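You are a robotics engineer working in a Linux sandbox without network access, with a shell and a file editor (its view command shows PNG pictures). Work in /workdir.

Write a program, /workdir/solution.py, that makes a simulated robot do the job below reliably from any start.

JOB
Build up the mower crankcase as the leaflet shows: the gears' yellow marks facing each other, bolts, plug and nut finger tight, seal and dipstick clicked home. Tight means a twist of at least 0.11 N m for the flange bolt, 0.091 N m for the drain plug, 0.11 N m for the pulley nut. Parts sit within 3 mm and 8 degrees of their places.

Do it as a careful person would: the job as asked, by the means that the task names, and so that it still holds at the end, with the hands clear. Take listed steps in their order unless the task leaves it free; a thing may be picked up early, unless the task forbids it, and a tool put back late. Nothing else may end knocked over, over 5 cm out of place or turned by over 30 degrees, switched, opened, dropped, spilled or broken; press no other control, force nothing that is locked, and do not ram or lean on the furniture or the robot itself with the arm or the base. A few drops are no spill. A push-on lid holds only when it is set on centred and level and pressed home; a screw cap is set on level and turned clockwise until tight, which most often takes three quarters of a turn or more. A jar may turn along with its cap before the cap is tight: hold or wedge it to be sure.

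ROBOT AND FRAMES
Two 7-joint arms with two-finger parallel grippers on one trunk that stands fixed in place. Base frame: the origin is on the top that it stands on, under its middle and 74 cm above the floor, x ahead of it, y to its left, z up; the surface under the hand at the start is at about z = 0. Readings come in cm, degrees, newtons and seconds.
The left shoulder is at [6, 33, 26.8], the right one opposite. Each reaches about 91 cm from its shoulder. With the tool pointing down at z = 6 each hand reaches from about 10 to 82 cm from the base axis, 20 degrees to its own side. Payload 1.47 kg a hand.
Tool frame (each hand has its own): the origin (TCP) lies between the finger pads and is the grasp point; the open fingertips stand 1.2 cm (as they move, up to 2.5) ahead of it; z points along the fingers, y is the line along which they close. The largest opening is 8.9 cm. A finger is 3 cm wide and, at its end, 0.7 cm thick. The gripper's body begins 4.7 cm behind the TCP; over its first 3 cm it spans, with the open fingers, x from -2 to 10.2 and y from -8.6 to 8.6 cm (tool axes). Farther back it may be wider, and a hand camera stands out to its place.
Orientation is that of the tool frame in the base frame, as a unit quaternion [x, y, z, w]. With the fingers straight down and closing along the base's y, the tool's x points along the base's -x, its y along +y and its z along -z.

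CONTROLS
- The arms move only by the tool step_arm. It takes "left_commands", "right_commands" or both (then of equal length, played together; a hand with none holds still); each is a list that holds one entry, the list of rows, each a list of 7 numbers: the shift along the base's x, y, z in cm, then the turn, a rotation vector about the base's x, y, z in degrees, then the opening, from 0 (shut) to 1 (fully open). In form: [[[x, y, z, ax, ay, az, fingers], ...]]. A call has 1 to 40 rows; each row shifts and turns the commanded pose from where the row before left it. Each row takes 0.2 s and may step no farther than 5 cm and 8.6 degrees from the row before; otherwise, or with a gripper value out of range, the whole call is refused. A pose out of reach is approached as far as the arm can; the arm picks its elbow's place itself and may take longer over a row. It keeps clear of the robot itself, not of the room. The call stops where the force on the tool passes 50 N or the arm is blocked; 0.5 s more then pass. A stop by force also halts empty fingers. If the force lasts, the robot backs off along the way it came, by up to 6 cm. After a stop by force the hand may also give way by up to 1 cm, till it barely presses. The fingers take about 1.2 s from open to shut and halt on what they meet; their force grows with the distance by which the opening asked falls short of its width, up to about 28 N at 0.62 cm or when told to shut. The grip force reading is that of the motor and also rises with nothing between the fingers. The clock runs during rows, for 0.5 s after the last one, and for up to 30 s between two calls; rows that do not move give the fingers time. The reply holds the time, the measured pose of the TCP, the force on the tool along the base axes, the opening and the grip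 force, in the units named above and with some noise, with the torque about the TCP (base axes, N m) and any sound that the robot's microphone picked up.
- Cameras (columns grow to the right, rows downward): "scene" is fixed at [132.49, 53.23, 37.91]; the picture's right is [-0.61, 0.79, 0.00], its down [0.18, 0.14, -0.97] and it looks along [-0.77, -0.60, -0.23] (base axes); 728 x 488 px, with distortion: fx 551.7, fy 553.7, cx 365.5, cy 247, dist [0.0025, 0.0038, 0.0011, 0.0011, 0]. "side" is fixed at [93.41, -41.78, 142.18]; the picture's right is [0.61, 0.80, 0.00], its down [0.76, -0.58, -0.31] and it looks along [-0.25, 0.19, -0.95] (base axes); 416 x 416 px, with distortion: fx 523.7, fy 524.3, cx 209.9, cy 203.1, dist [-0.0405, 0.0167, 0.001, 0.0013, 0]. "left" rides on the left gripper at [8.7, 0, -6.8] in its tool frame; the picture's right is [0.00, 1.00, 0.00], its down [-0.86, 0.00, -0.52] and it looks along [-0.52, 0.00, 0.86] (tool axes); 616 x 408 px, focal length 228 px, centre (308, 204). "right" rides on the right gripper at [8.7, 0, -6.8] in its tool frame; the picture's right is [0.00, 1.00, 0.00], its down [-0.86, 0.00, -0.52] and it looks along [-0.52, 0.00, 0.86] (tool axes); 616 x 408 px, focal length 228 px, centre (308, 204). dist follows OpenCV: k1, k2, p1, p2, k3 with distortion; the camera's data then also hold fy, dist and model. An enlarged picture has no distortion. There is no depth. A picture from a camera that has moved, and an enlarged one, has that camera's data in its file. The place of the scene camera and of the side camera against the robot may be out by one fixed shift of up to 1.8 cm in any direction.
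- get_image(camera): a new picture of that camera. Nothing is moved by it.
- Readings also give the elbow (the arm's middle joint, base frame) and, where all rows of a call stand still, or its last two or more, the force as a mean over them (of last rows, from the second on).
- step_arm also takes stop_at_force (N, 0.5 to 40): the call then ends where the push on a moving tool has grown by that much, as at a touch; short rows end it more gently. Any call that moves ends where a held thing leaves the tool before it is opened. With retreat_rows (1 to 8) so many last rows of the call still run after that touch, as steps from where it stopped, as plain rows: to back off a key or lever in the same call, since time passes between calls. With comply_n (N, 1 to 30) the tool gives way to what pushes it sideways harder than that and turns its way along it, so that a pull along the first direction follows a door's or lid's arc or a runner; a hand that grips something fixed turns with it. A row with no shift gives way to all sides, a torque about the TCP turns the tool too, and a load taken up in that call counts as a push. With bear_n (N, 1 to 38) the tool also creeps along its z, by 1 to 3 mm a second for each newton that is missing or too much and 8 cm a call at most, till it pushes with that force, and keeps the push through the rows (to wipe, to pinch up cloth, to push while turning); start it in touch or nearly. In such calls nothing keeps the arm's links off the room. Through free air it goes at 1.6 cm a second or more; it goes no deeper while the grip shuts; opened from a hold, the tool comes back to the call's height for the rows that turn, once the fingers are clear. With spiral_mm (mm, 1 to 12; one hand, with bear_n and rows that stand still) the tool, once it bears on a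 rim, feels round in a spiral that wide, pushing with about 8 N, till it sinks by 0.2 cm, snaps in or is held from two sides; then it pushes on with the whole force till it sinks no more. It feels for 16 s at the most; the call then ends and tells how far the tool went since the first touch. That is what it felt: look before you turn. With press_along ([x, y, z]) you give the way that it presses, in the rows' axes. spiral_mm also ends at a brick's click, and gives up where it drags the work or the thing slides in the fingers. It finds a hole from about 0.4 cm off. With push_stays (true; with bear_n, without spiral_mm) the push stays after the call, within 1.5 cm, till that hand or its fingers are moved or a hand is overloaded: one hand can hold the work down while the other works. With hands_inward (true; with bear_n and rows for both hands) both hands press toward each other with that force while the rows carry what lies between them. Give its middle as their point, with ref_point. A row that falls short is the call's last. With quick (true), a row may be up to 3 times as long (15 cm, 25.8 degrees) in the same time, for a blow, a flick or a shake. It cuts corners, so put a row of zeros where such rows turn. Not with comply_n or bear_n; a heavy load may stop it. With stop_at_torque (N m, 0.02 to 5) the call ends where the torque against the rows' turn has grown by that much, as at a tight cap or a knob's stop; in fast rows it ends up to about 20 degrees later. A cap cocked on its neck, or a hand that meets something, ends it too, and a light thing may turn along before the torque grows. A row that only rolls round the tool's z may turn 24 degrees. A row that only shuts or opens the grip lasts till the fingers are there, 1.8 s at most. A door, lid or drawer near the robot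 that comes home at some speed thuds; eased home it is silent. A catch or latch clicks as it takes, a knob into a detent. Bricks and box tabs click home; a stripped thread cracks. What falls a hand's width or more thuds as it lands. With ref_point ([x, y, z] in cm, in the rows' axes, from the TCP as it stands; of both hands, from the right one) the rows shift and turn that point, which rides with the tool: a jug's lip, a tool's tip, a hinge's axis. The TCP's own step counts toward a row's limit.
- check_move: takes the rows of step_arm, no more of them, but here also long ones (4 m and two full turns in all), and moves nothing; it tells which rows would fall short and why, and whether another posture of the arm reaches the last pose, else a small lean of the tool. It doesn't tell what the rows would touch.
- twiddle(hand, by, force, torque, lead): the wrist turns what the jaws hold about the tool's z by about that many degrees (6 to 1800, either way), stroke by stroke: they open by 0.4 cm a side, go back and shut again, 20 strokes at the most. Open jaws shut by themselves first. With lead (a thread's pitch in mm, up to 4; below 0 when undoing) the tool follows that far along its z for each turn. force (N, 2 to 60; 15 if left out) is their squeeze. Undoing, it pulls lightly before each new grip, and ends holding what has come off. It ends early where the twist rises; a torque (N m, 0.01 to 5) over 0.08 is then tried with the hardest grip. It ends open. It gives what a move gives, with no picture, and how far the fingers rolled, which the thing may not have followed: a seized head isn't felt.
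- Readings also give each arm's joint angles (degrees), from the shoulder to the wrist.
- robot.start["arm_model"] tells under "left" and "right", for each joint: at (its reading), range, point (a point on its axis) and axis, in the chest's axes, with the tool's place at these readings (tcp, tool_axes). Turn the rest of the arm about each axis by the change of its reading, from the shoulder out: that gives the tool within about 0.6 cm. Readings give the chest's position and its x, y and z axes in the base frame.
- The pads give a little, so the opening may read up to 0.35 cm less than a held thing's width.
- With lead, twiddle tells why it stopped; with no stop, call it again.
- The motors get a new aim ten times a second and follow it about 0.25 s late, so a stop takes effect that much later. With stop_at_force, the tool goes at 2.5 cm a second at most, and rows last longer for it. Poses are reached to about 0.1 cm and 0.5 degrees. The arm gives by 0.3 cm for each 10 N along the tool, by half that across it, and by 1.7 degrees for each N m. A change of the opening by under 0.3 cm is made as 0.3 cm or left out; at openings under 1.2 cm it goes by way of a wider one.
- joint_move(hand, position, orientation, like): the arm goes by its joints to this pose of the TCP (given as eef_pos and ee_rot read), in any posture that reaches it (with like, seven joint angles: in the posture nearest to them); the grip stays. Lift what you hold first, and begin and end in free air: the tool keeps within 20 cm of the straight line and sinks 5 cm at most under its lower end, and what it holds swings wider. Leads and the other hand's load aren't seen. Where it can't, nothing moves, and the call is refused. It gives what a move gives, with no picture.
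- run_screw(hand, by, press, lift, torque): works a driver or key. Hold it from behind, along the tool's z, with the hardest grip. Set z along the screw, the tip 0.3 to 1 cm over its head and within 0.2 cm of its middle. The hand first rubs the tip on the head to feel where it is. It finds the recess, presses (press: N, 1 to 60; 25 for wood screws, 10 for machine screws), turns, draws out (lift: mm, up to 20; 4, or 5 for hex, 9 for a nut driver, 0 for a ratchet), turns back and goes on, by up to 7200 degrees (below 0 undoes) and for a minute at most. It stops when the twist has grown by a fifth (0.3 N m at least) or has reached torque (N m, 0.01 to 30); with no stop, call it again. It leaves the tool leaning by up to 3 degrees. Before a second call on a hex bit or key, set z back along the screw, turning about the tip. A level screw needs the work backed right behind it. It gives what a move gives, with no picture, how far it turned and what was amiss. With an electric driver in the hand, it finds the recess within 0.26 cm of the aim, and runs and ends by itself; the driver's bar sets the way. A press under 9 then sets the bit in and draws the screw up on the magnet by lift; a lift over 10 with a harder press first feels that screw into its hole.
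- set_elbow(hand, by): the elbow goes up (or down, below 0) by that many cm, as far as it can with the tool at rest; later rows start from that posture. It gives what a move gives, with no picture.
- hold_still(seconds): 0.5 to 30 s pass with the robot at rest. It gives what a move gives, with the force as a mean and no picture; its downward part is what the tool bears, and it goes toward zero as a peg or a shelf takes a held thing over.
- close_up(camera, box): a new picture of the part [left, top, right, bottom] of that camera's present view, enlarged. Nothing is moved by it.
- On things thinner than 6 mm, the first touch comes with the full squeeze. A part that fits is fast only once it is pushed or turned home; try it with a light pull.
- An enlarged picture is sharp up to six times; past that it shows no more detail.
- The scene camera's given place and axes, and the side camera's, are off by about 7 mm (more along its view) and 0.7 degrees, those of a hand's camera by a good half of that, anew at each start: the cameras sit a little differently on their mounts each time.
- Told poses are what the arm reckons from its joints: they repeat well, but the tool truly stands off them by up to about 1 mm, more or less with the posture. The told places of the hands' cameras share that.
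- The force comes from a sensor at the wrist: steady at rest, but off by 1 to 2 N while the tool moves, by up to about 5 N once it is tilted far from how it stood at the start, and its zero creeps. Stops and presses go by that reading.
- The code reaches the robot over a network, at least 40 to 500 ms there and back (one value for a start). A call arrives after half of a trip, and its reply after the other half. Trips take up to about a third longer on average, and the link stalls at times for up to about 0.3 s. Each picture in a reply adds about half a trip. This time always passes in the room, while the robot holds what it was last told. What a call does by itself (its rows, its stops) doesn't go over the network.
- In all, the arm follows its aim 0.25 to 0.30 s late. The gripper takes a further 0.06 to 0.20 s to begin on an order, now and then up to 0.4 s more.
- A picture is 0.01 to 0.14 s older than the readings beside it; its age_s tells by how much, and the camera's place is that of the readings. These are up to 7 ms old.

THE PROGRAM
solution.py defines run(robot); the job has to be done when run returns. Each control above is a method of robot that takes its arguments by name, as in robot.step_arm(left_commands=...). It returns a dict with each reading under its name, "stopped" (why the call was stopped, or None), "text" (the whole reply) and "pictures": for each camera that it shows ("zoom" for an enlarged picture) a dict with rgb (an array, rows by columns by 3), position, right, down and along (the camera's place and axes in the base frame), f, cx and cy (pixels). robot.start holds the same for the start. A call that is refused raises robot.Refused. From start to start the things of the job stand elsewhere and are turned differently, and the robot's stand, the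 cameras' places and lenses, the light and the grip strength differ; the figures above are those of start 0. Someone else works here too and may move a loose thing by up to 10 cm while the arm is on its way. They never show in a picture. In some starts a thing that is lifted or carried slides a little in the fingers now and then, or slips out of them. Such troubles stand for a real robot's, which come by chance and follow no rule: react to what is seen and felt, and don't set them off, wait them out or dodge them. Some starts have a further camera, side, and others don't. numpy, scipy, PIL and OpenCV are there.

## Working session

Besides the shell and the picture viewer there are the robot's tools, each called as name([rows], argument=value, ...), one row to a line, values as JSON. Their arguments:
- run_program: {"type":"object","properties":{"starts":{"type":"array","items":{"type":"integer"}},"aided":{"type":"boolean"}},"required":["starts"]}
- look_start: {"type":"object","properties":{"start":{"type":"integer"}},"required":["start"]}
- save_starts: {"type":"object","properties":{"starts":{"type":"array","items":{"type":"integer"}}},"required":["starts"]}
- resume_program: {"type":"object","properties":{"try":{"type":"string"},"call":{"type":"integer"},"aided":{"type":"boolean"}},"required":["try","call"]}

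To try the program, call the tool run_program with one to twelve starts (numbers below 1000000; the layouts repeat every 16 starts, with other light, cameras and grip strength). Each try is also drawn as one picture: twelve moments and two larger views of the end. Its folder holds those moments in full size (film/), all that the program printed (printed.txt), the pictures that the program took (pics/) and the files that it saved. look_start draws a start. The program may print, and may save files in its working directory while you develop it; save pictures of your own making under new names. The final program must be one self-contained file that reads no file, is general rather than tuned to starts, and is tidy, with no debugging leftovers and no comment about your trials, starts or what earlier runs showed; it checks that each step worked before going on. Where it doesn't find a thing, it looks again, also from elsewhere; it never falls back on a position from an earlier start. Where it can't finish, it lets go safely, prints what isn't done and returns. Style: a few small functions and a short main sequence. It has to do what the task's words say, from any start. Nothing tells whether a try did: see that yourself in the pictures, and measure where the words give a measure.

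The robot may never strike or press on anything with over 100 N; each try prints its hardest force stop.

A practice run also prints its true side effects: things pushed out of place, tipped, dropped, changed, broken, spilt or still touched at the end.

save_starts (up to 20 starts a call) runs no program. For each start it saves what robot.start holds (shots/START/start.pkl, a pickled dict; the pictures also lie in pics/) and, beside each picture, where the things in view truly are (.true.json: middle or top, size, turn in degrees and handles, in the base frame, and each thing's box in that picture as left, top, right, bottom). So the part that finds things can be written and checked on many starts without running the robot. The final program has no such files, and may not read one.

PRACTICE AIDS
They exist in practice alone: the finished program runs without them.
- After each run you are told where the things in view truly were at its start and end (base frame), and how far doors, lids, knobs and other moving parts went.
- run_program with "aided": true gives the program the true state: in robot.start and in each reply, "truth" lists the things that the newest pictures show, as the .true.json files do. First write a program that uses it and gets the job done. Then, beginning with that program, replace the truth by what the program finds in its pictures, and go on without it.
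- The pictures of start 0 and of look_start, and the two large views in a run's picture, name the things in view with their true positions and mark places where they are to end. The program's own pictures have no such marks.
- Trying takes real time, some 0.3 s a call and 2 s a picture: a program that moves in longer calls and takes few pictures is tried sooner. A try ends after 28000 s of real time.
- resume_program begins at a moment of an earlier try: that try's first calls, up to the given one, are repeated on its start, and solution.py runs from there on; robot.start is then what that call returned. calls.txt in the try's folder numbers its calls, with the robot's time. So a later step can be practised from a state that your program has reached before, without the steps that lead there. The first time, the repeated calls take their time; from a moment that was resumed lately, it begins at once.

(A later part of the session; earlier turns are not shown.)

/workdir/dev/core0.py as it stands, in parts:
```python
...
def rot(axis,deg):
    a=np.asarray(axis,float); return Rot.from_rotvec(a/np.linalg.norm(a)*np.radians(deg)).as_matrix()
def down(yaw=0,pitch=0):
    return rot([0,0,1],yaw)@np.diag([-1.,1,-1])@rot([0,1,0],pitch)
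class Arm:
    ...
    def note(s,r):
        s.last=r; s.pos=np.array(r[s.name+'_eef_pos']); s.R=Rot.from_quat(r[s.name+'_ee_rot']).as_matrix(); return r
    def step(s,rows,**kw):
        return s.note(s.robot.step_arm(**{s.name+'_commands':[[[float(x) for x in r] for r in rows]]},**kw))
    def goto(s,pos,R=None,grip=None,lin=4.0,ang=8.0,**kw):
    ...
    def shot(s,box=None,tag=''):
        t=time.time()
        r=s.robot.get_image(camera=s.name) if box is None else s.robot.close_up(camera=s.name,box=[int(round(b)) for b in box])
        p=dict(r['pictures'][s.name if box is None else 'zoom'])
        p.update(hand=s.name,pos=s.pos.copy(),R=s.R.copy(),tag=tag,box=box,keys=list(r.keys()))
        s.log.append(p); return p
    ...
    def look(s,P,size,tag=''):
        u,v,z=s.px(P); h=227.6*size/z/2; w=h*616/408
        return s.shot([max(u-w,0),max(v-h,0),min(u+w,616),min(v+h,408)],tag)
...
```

View /workdir/tmp/m0.png

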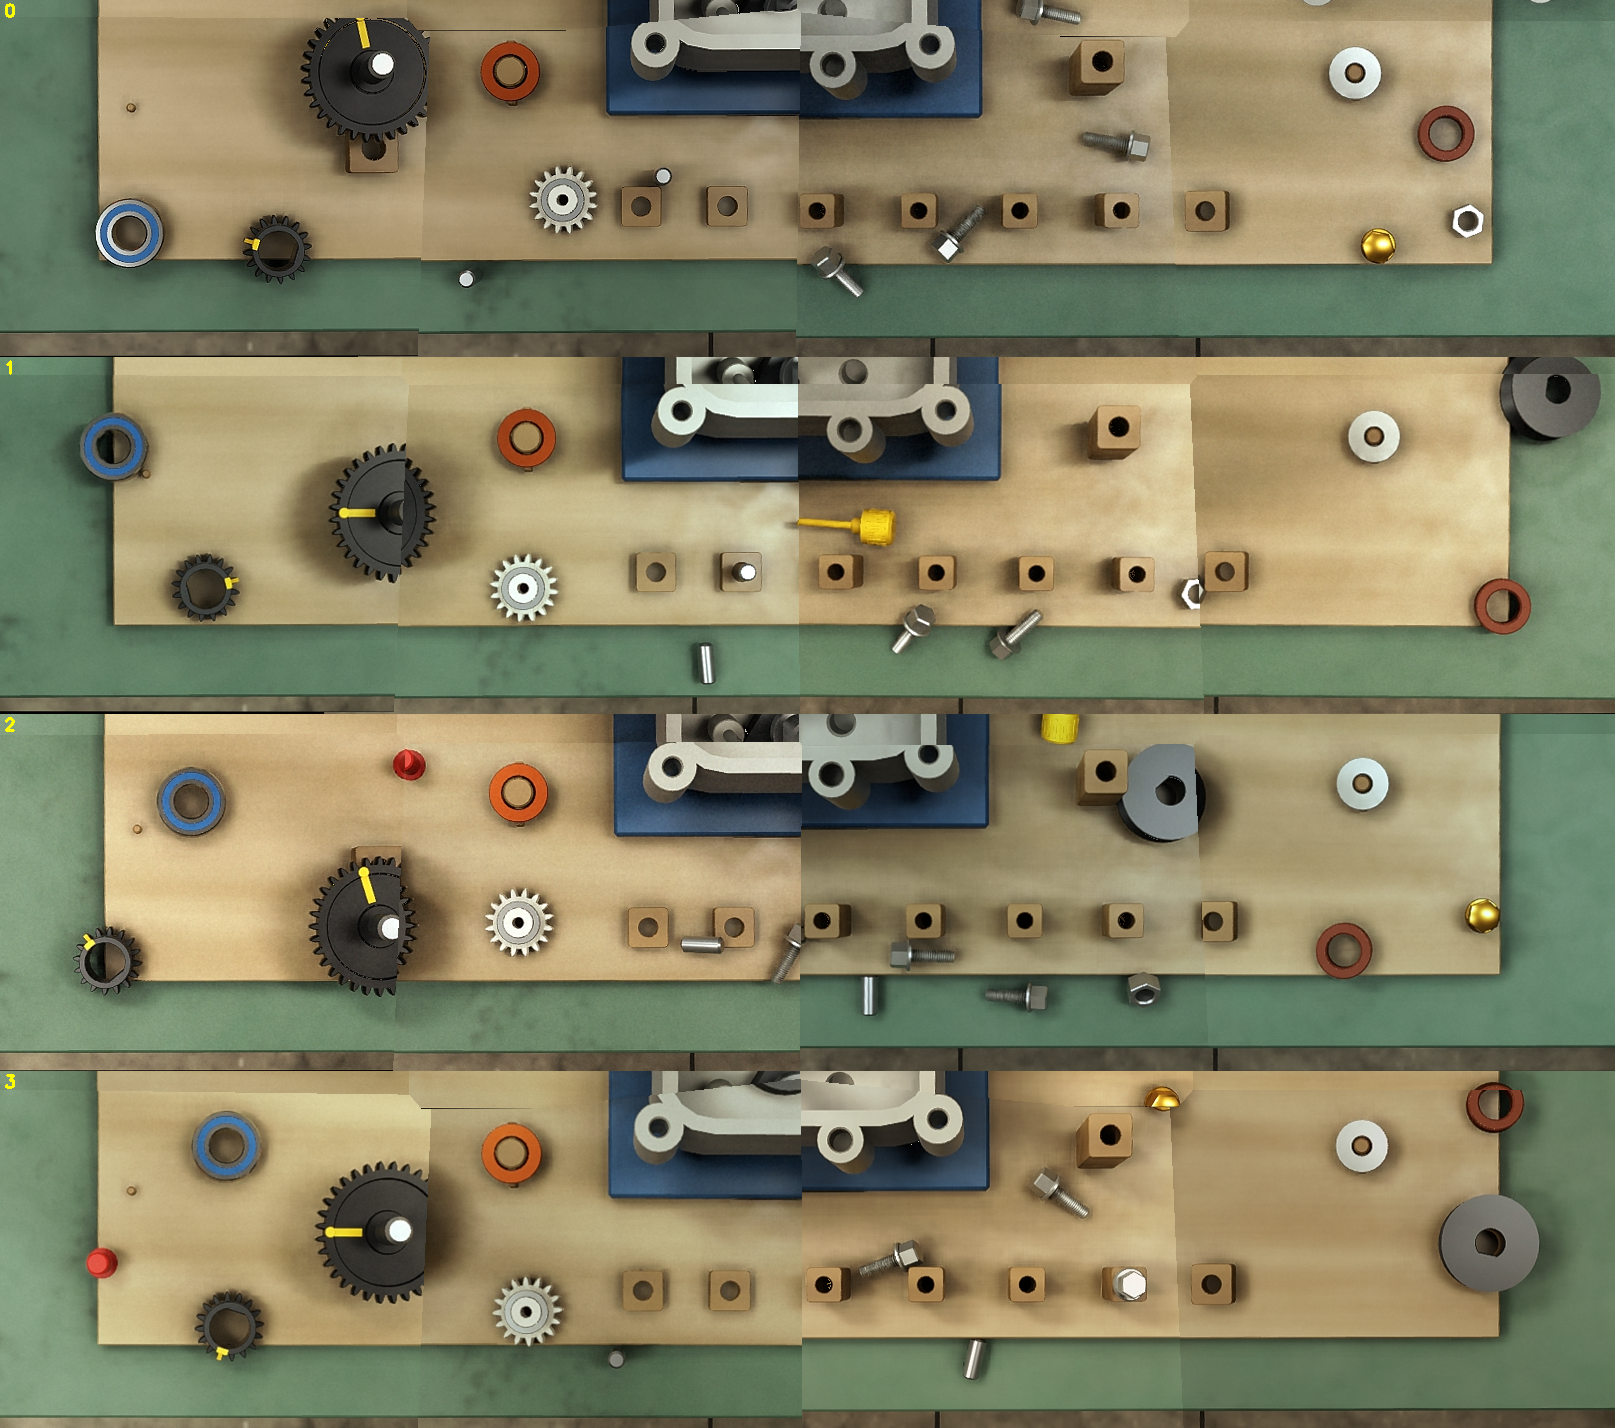

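View /workdir/tmp/m1.png

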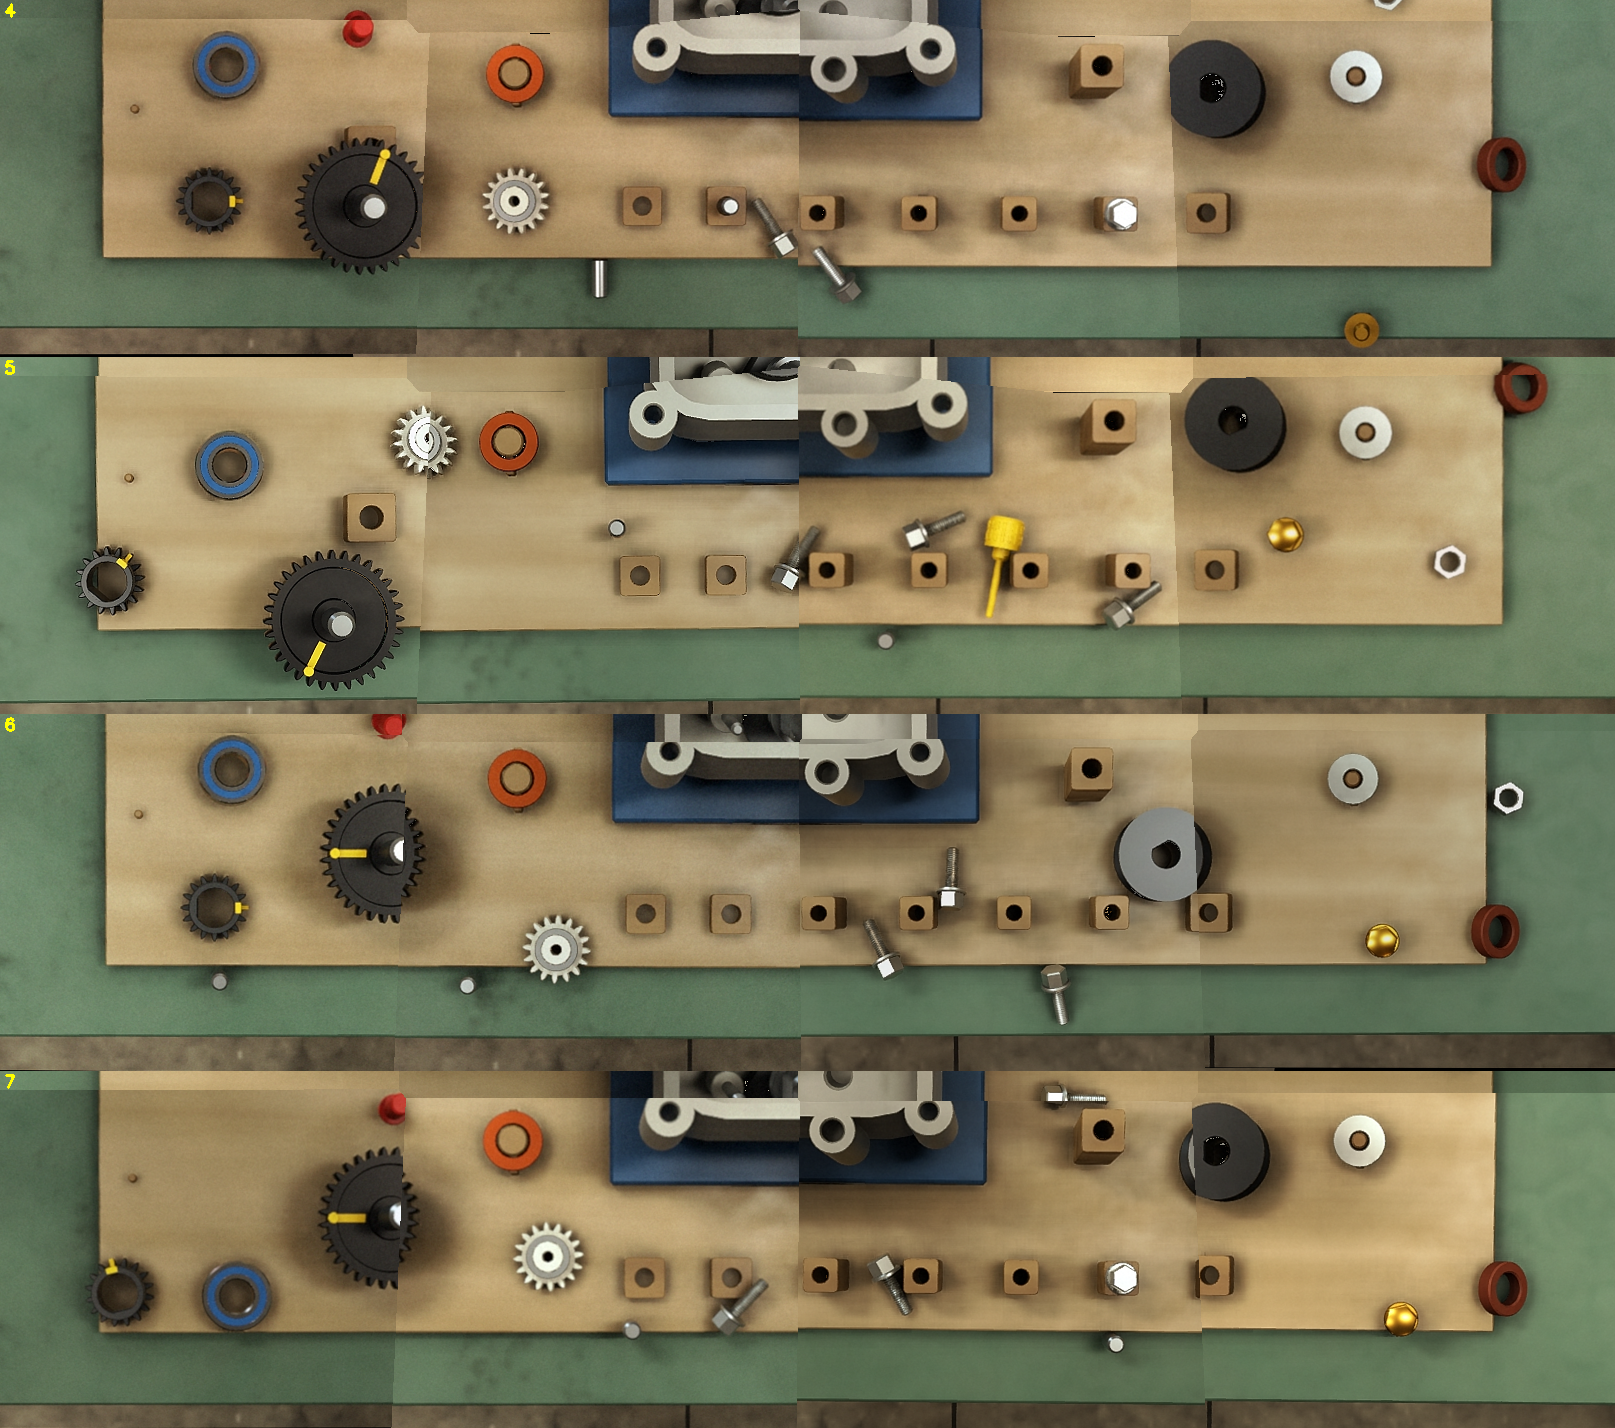

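View /workdir/tmp/m2.png

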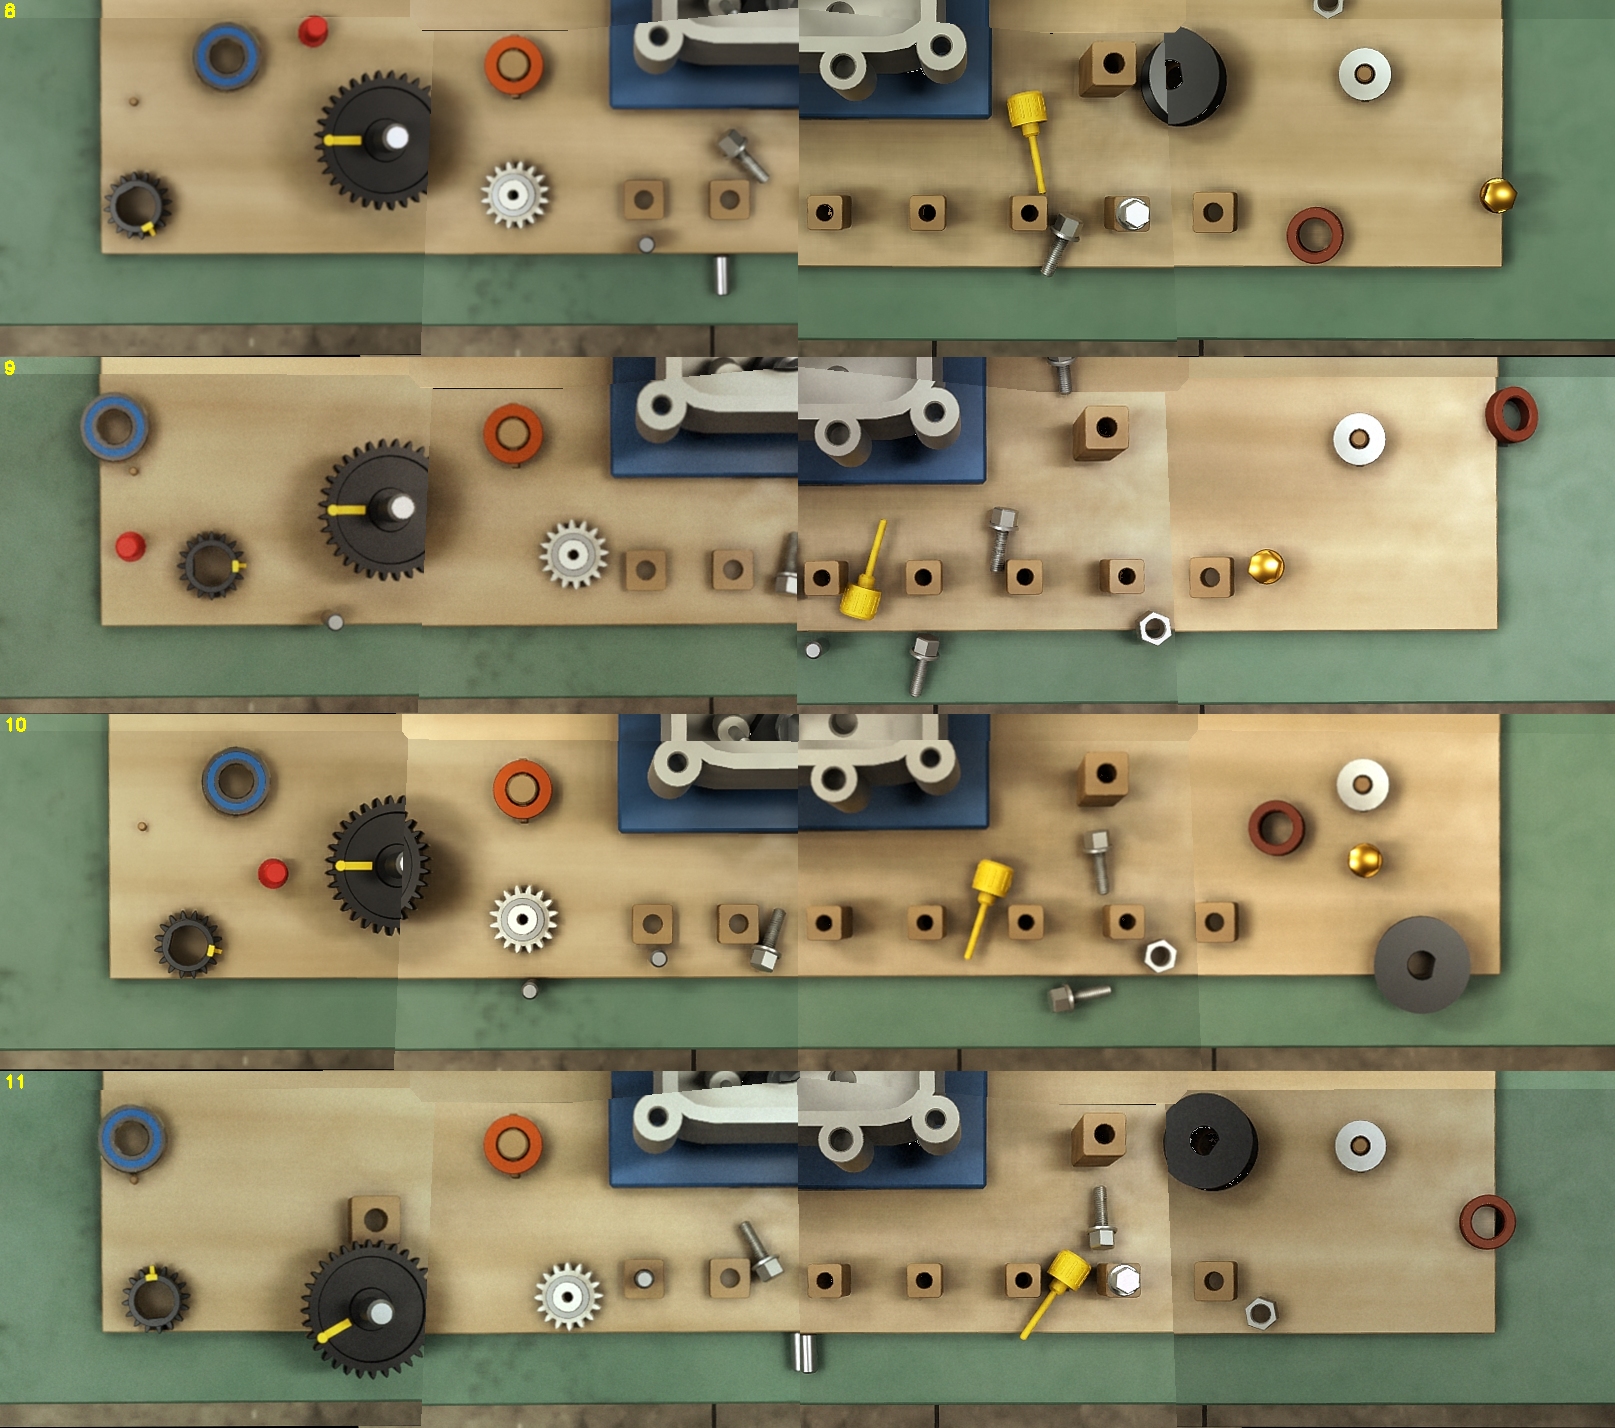

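View /workdir/tmp/m3.png

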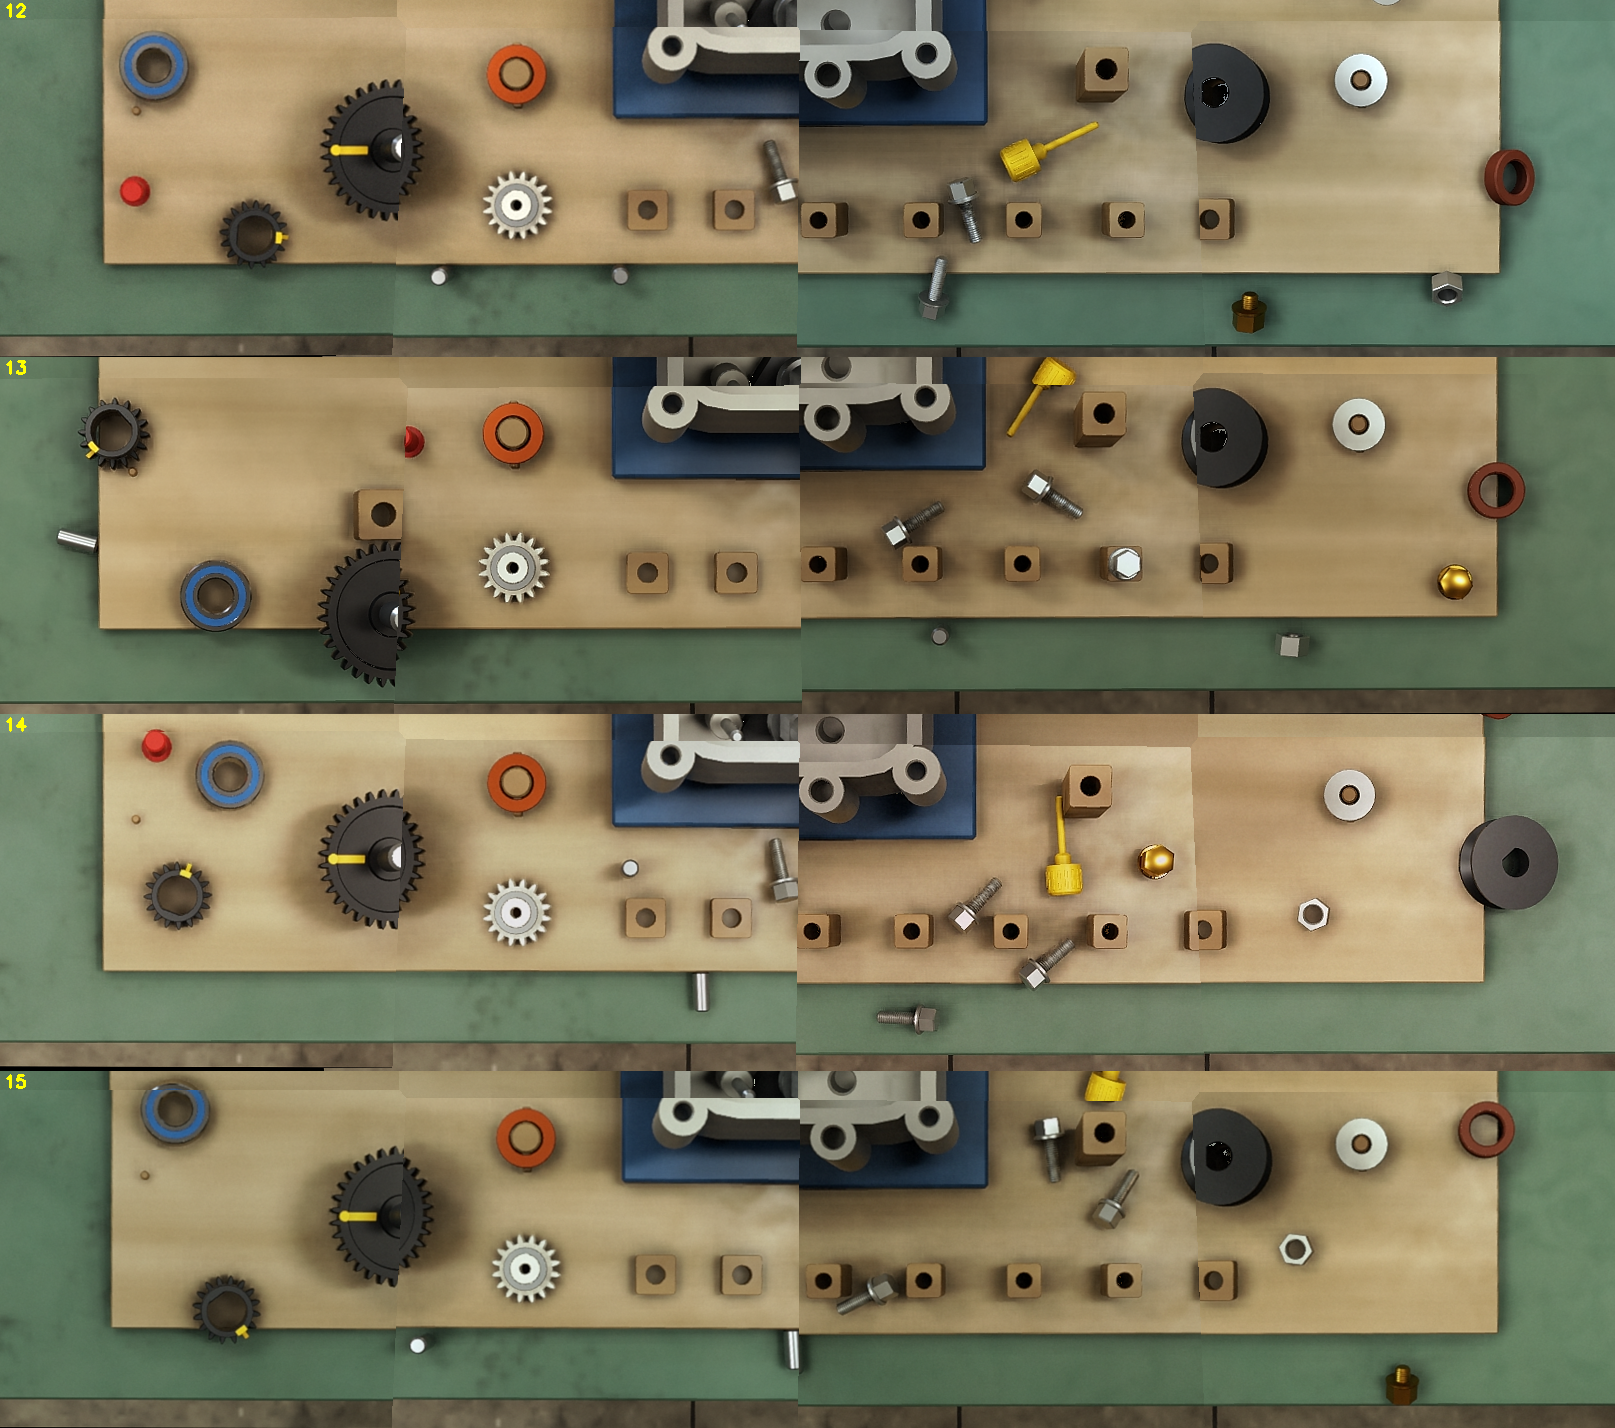

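```bash
cd /workdir
cat >> dev/core0.py <<'E'
    def fk(s,q):
        m=s.robot.start['arm_model'][s.name]; R=np.eye(3); t=np.array(s.robot.start['chest position'],float); pts=[]; axes=[]
        for a,p,d in zip(np.array(m['axis']),np.array(m['point']),np.asarray(q)-m['at']):
            pts.append(R@p+t); axes.append(R@a); r=rot(a,d); t=t+R@(p-r@p); R=R@r
        return R@m['tcp']+t,R@np.array(m['tool_axes']).T,np.array(pts),np.array(axes)
    def ik(s,pos,R):
        sg=1 if s.name=='left' else -1
        q=np.array([-sg*np.degrees(np.arctan2(pos[1]-sg*33,pos[0]-6)),10,0,95,0,75,0.])
        for i in range(60):
            p,Q,pts,axes=s.fk(q)
            e=np.r_[pos-p,20*Rot.from_matrix(R@Q.T).as_rotvec()]
            if np.abs(e).max()<.02: break
            J=np.vstack([np.cross(axes,p-pts).T,20*axes.T]); J[:,2]=0
            d=np.degrees(J.T@np.linalg.solve(J@J.T+np.eye(6),e)); q+=d/max(1,np.abs(d).max()/25)
        q[6]=(q[6]+180)%360-180
        return q,np.abs(e).max()
    def jm(s,pos,R):
        pos=np.array(pos,float); q,e=s.ik(pos,R); t=s.last['time_s']
        r=s.note(s.robot.joint_move(hand=s.name,position=pos.tolist(),orientation=Rot.from_matrix(R).as_quat().tolist(),like=q.tolist()))
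        s.out('jm',q.round(),round(e,2),r[s.name+'_joint angles'],(s.pos-pos).round(2),round(r['time_s']-t,1),r['stopped'])
        return r
    def out(s,*a):
        with open('out.txt','a') as f: print(s.name,*a,file=f)
E
cat > dev/e4.py <<'E'
def run(robot):
    log=[]
    L,R=Arm(robot,'left',log),Arm(robot,'right',log)
    R.jm([42,-45,30],down(-150))
    r=L.jm([49,-10,24],down(180)); L.out(r['text'])
    def probe(A,tag):
        r=A.note(robot.hold_still(seconds=.5)); A.out(tag,r['time_s'],A.pos,r[A.name+'_ee_rot'],r[A.name+'_ft_force'])
    for i in range(3): probe(L,'hold')
    for d in ([.05,0,0],[.05,0,0],[0,.03,0],[0,.03,0],[0,0,-.05],[-.1,-.06,.05],[0,0,-3],[0,0,3]):
        r=L.step([[*d,0,0,0,1]]); L.out('step',d,r['time_s'],L.pos); probe(L,' hold'); probe(L,' hold')
    for g in (.5,.2,.1,.05,0,.15,1):
        r=L.step([[0,0,0,0,0,0,g]]); L.out('grip',g,r['time_s'],r['left_finger_gap'],r['left_gripper_force'])
    # crankshaft from the side
    for yaw in (90,270,180):
        d=rot([0,0,1],yaw)@[1,0,0]
        L.jm(np.array([49,-11.5,21])-d*6,down(yaw)); L.look([49,-11.5,10],13,'shaft')
    # gripper seen by the other hand
    Rl=rot([1,0,0],-45)@down(90); Rr=rot([1,0,0],45)@down(-90)
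    L.jm([50,15,28],down(90)); R.jm([50,-12,26],down(90-360,20))
    for yaw in (90,180):
        L.jm([50,10,22],down(yaw))
        for g in (1,.45,.12):
            L.grip=g; L.step([[0,0,0,0,0,0,g]]); R.look(L.pos+[0,0,3],22,'grip'); log[-1].update(other=(L.pos,L.R,L.last['left_finger_gap']))
    R.look(L.pos+[0,0,-1],7,'grip'); log[-1].update(other=(L.pos,L.R,L.last['left_finger_gap']))
    L.jm([50,10,22],down(270)); R.look(L.pos+[0,0,3],22,'grip'); log[-1].update(other=(L.pos,L.R,L.last['left_finger_gap']))
    R.look(L.pos+[0,0,-1],7,'grip'); log[-1].update(other=(L.pos,L.R,L.last['left_finger_gap']))
    # hands close together
    P=np.array([52,0,24.]); Rl=rot([1,0,0],-45)@down(270); Rr=rot([1,0,0],45)@down(90)
    R.jm(P-Rr[:,2]*10,Rr); L.jm(P-Rl[:,2]*2.0+Rr[:,2]*1.8,Rl); R.grip=.3
    for d in (6,4,3,2.5):
        r=R.goto(P-Rr[:,2]*d,Rr,stop_at_force=5); R.out('near',d,R.pos-(P-Rr[:,2]*d),r['stopped'],r['right_ft_force'])
    R.out(r['text'])
    R.shot(tag='ho'); L.shot(tag='ho'); robot.close_up(camera='scene',box=[250,50,550,250])
    pickle.dump(log,open('log.pkl','wb'))
E
cat dev/core0.py dev/e4.py > solution.py
```

```text
(no output)
```

run_program(starts=[0])

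```text
start 0: the program crashed; ended at 69 s after 47 calls; force stops 0; side effects: none; picture: runs/006_start0/film.png
truly, at the start (base frame, cm): crank gear middle [64.8, -40.5, 1.9], turned -107.0 degrees; camshaft middle [55.0, -35.6, 4.0], turned 12.0 degrees; governor gear middle [61.9, -23.5, 1.7], turned 67.0 degrees; governor spool middle [46.5, -50.9, 1.9], turned 157.0 degrees; thrust washer middle [54.5, -26.5, 2.0], turned 90.0 degrees; crank bearing middle [63.8, -49.0, 1.6], turned 28.0 degrees; dowel pin middle [60.6, -17.8, 2.2], turned -38.0 degrees; dowel pin middle [66.4, -29.0, 1.2], turned -76.0 degrees; case gasket middle [41.5, -37.5, 2.1], turned 90.0 degrees; sump cover middle [42.9, 28.9, 2.6], turned -85.0 degrees; drive pulley middle [42.5, 10.8, 2.0], turned -102.0 degrees; pulley washer middle [54.5, 23.0, 2.1], turned 90.0 degrees; flange bolt middle [66.0, -7.2, 1.3], turned 35.0 degrees; flange bolt middle [63.5, -0.2, 1.7], turned 92.0 degrees; flange bolt middle [50.4, 4.9, 1.7], turned 30.0 degrees; flange bolt middle [58.5, 8.6, 1.7], turned -57.0 degrees
truly, at the end (base frame, cm): crank gear middle [64.8, -40.5, 1.9], turned -107.0 degrees; camshaft middle [55.0, -35.6, 4.0], turned 12.0 degrees; governor gear middle [61.9, -23.5, 1.7], turned 67.0 degrees; governor spool middle [46.5, -50.9, 1.9], turned 157.0 degrees; thrust washer middle [54.5, -26.5, 2.0], turned 90.0 degrees; crank bearing middle [63.8, -49.0, 1.6], turned 28.0 degrees; dowel pin middle [60.6, -17.8, 2.2], turned -38.0 degrees; dowel pin middle [66.4, -29.0, 1.2], turned -76.0 degrees; case gasket middle [41.5, -37.5, 2.1], turned 90.0 degrees; sump cover middle [42.9, 28.9, 2.6], turned -85.0 degrees; drive pulley middle [42.5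, 10.8, 2.0], turned -102.0 degrees; pulley washer middle [54.5, 23.0, 2.1], turned 90.0 degrees; flange bolt middle [66.0, -7.2, 1.3], turned 35.0 degrees; flange bolt middle [63.5, -0.2, 1.7], turned 92.0 degrees; flange bolt middle [50.4, 4.9, 1.7], turned 30.0 degrees; flange bolt middle [58.5, 8.6, 1.7], turned -57.0 degrees
Traceback (most recent call last):
  File "solution.py", line 86, in run
    L.grip=g; L.step([[0,0,0,0,0,0,g]]); R.look(L.pos+[0,0,3],22,'grip'); log[-1].update(other=(L.pos,L.R,L.last['left_finger_gap']))
                                         ~~~~~~^^^^^^^^^^^^^^^^^^^^^^^^^
  File "solution.py", line 37, in look
    return s.shot([max(u-w,0),max(v-h,0),min(u+w,616),min(v+h,408)],tag)
           ~~~~~~^^^^^^^^^^^^^^^^^^^^^^^^^^^^^^^^^^^^^^^^^^^^^^^^^^^^^^^
  File "solution.py", line 27, in shot
    r=s.robot.get_image(camera=s.name) if box is None else s.robot.close_up(camera=s.name,box=[int(round(b)) for b in box])
                                                           ~~~~~~~~~~~~~~~~^^^^^^^^^^^^^^^^^^^^^^^^^^^^^^^^^^^^^^^^^^^^^^^^
Refused: 416 is not a number from 0 to 408
```

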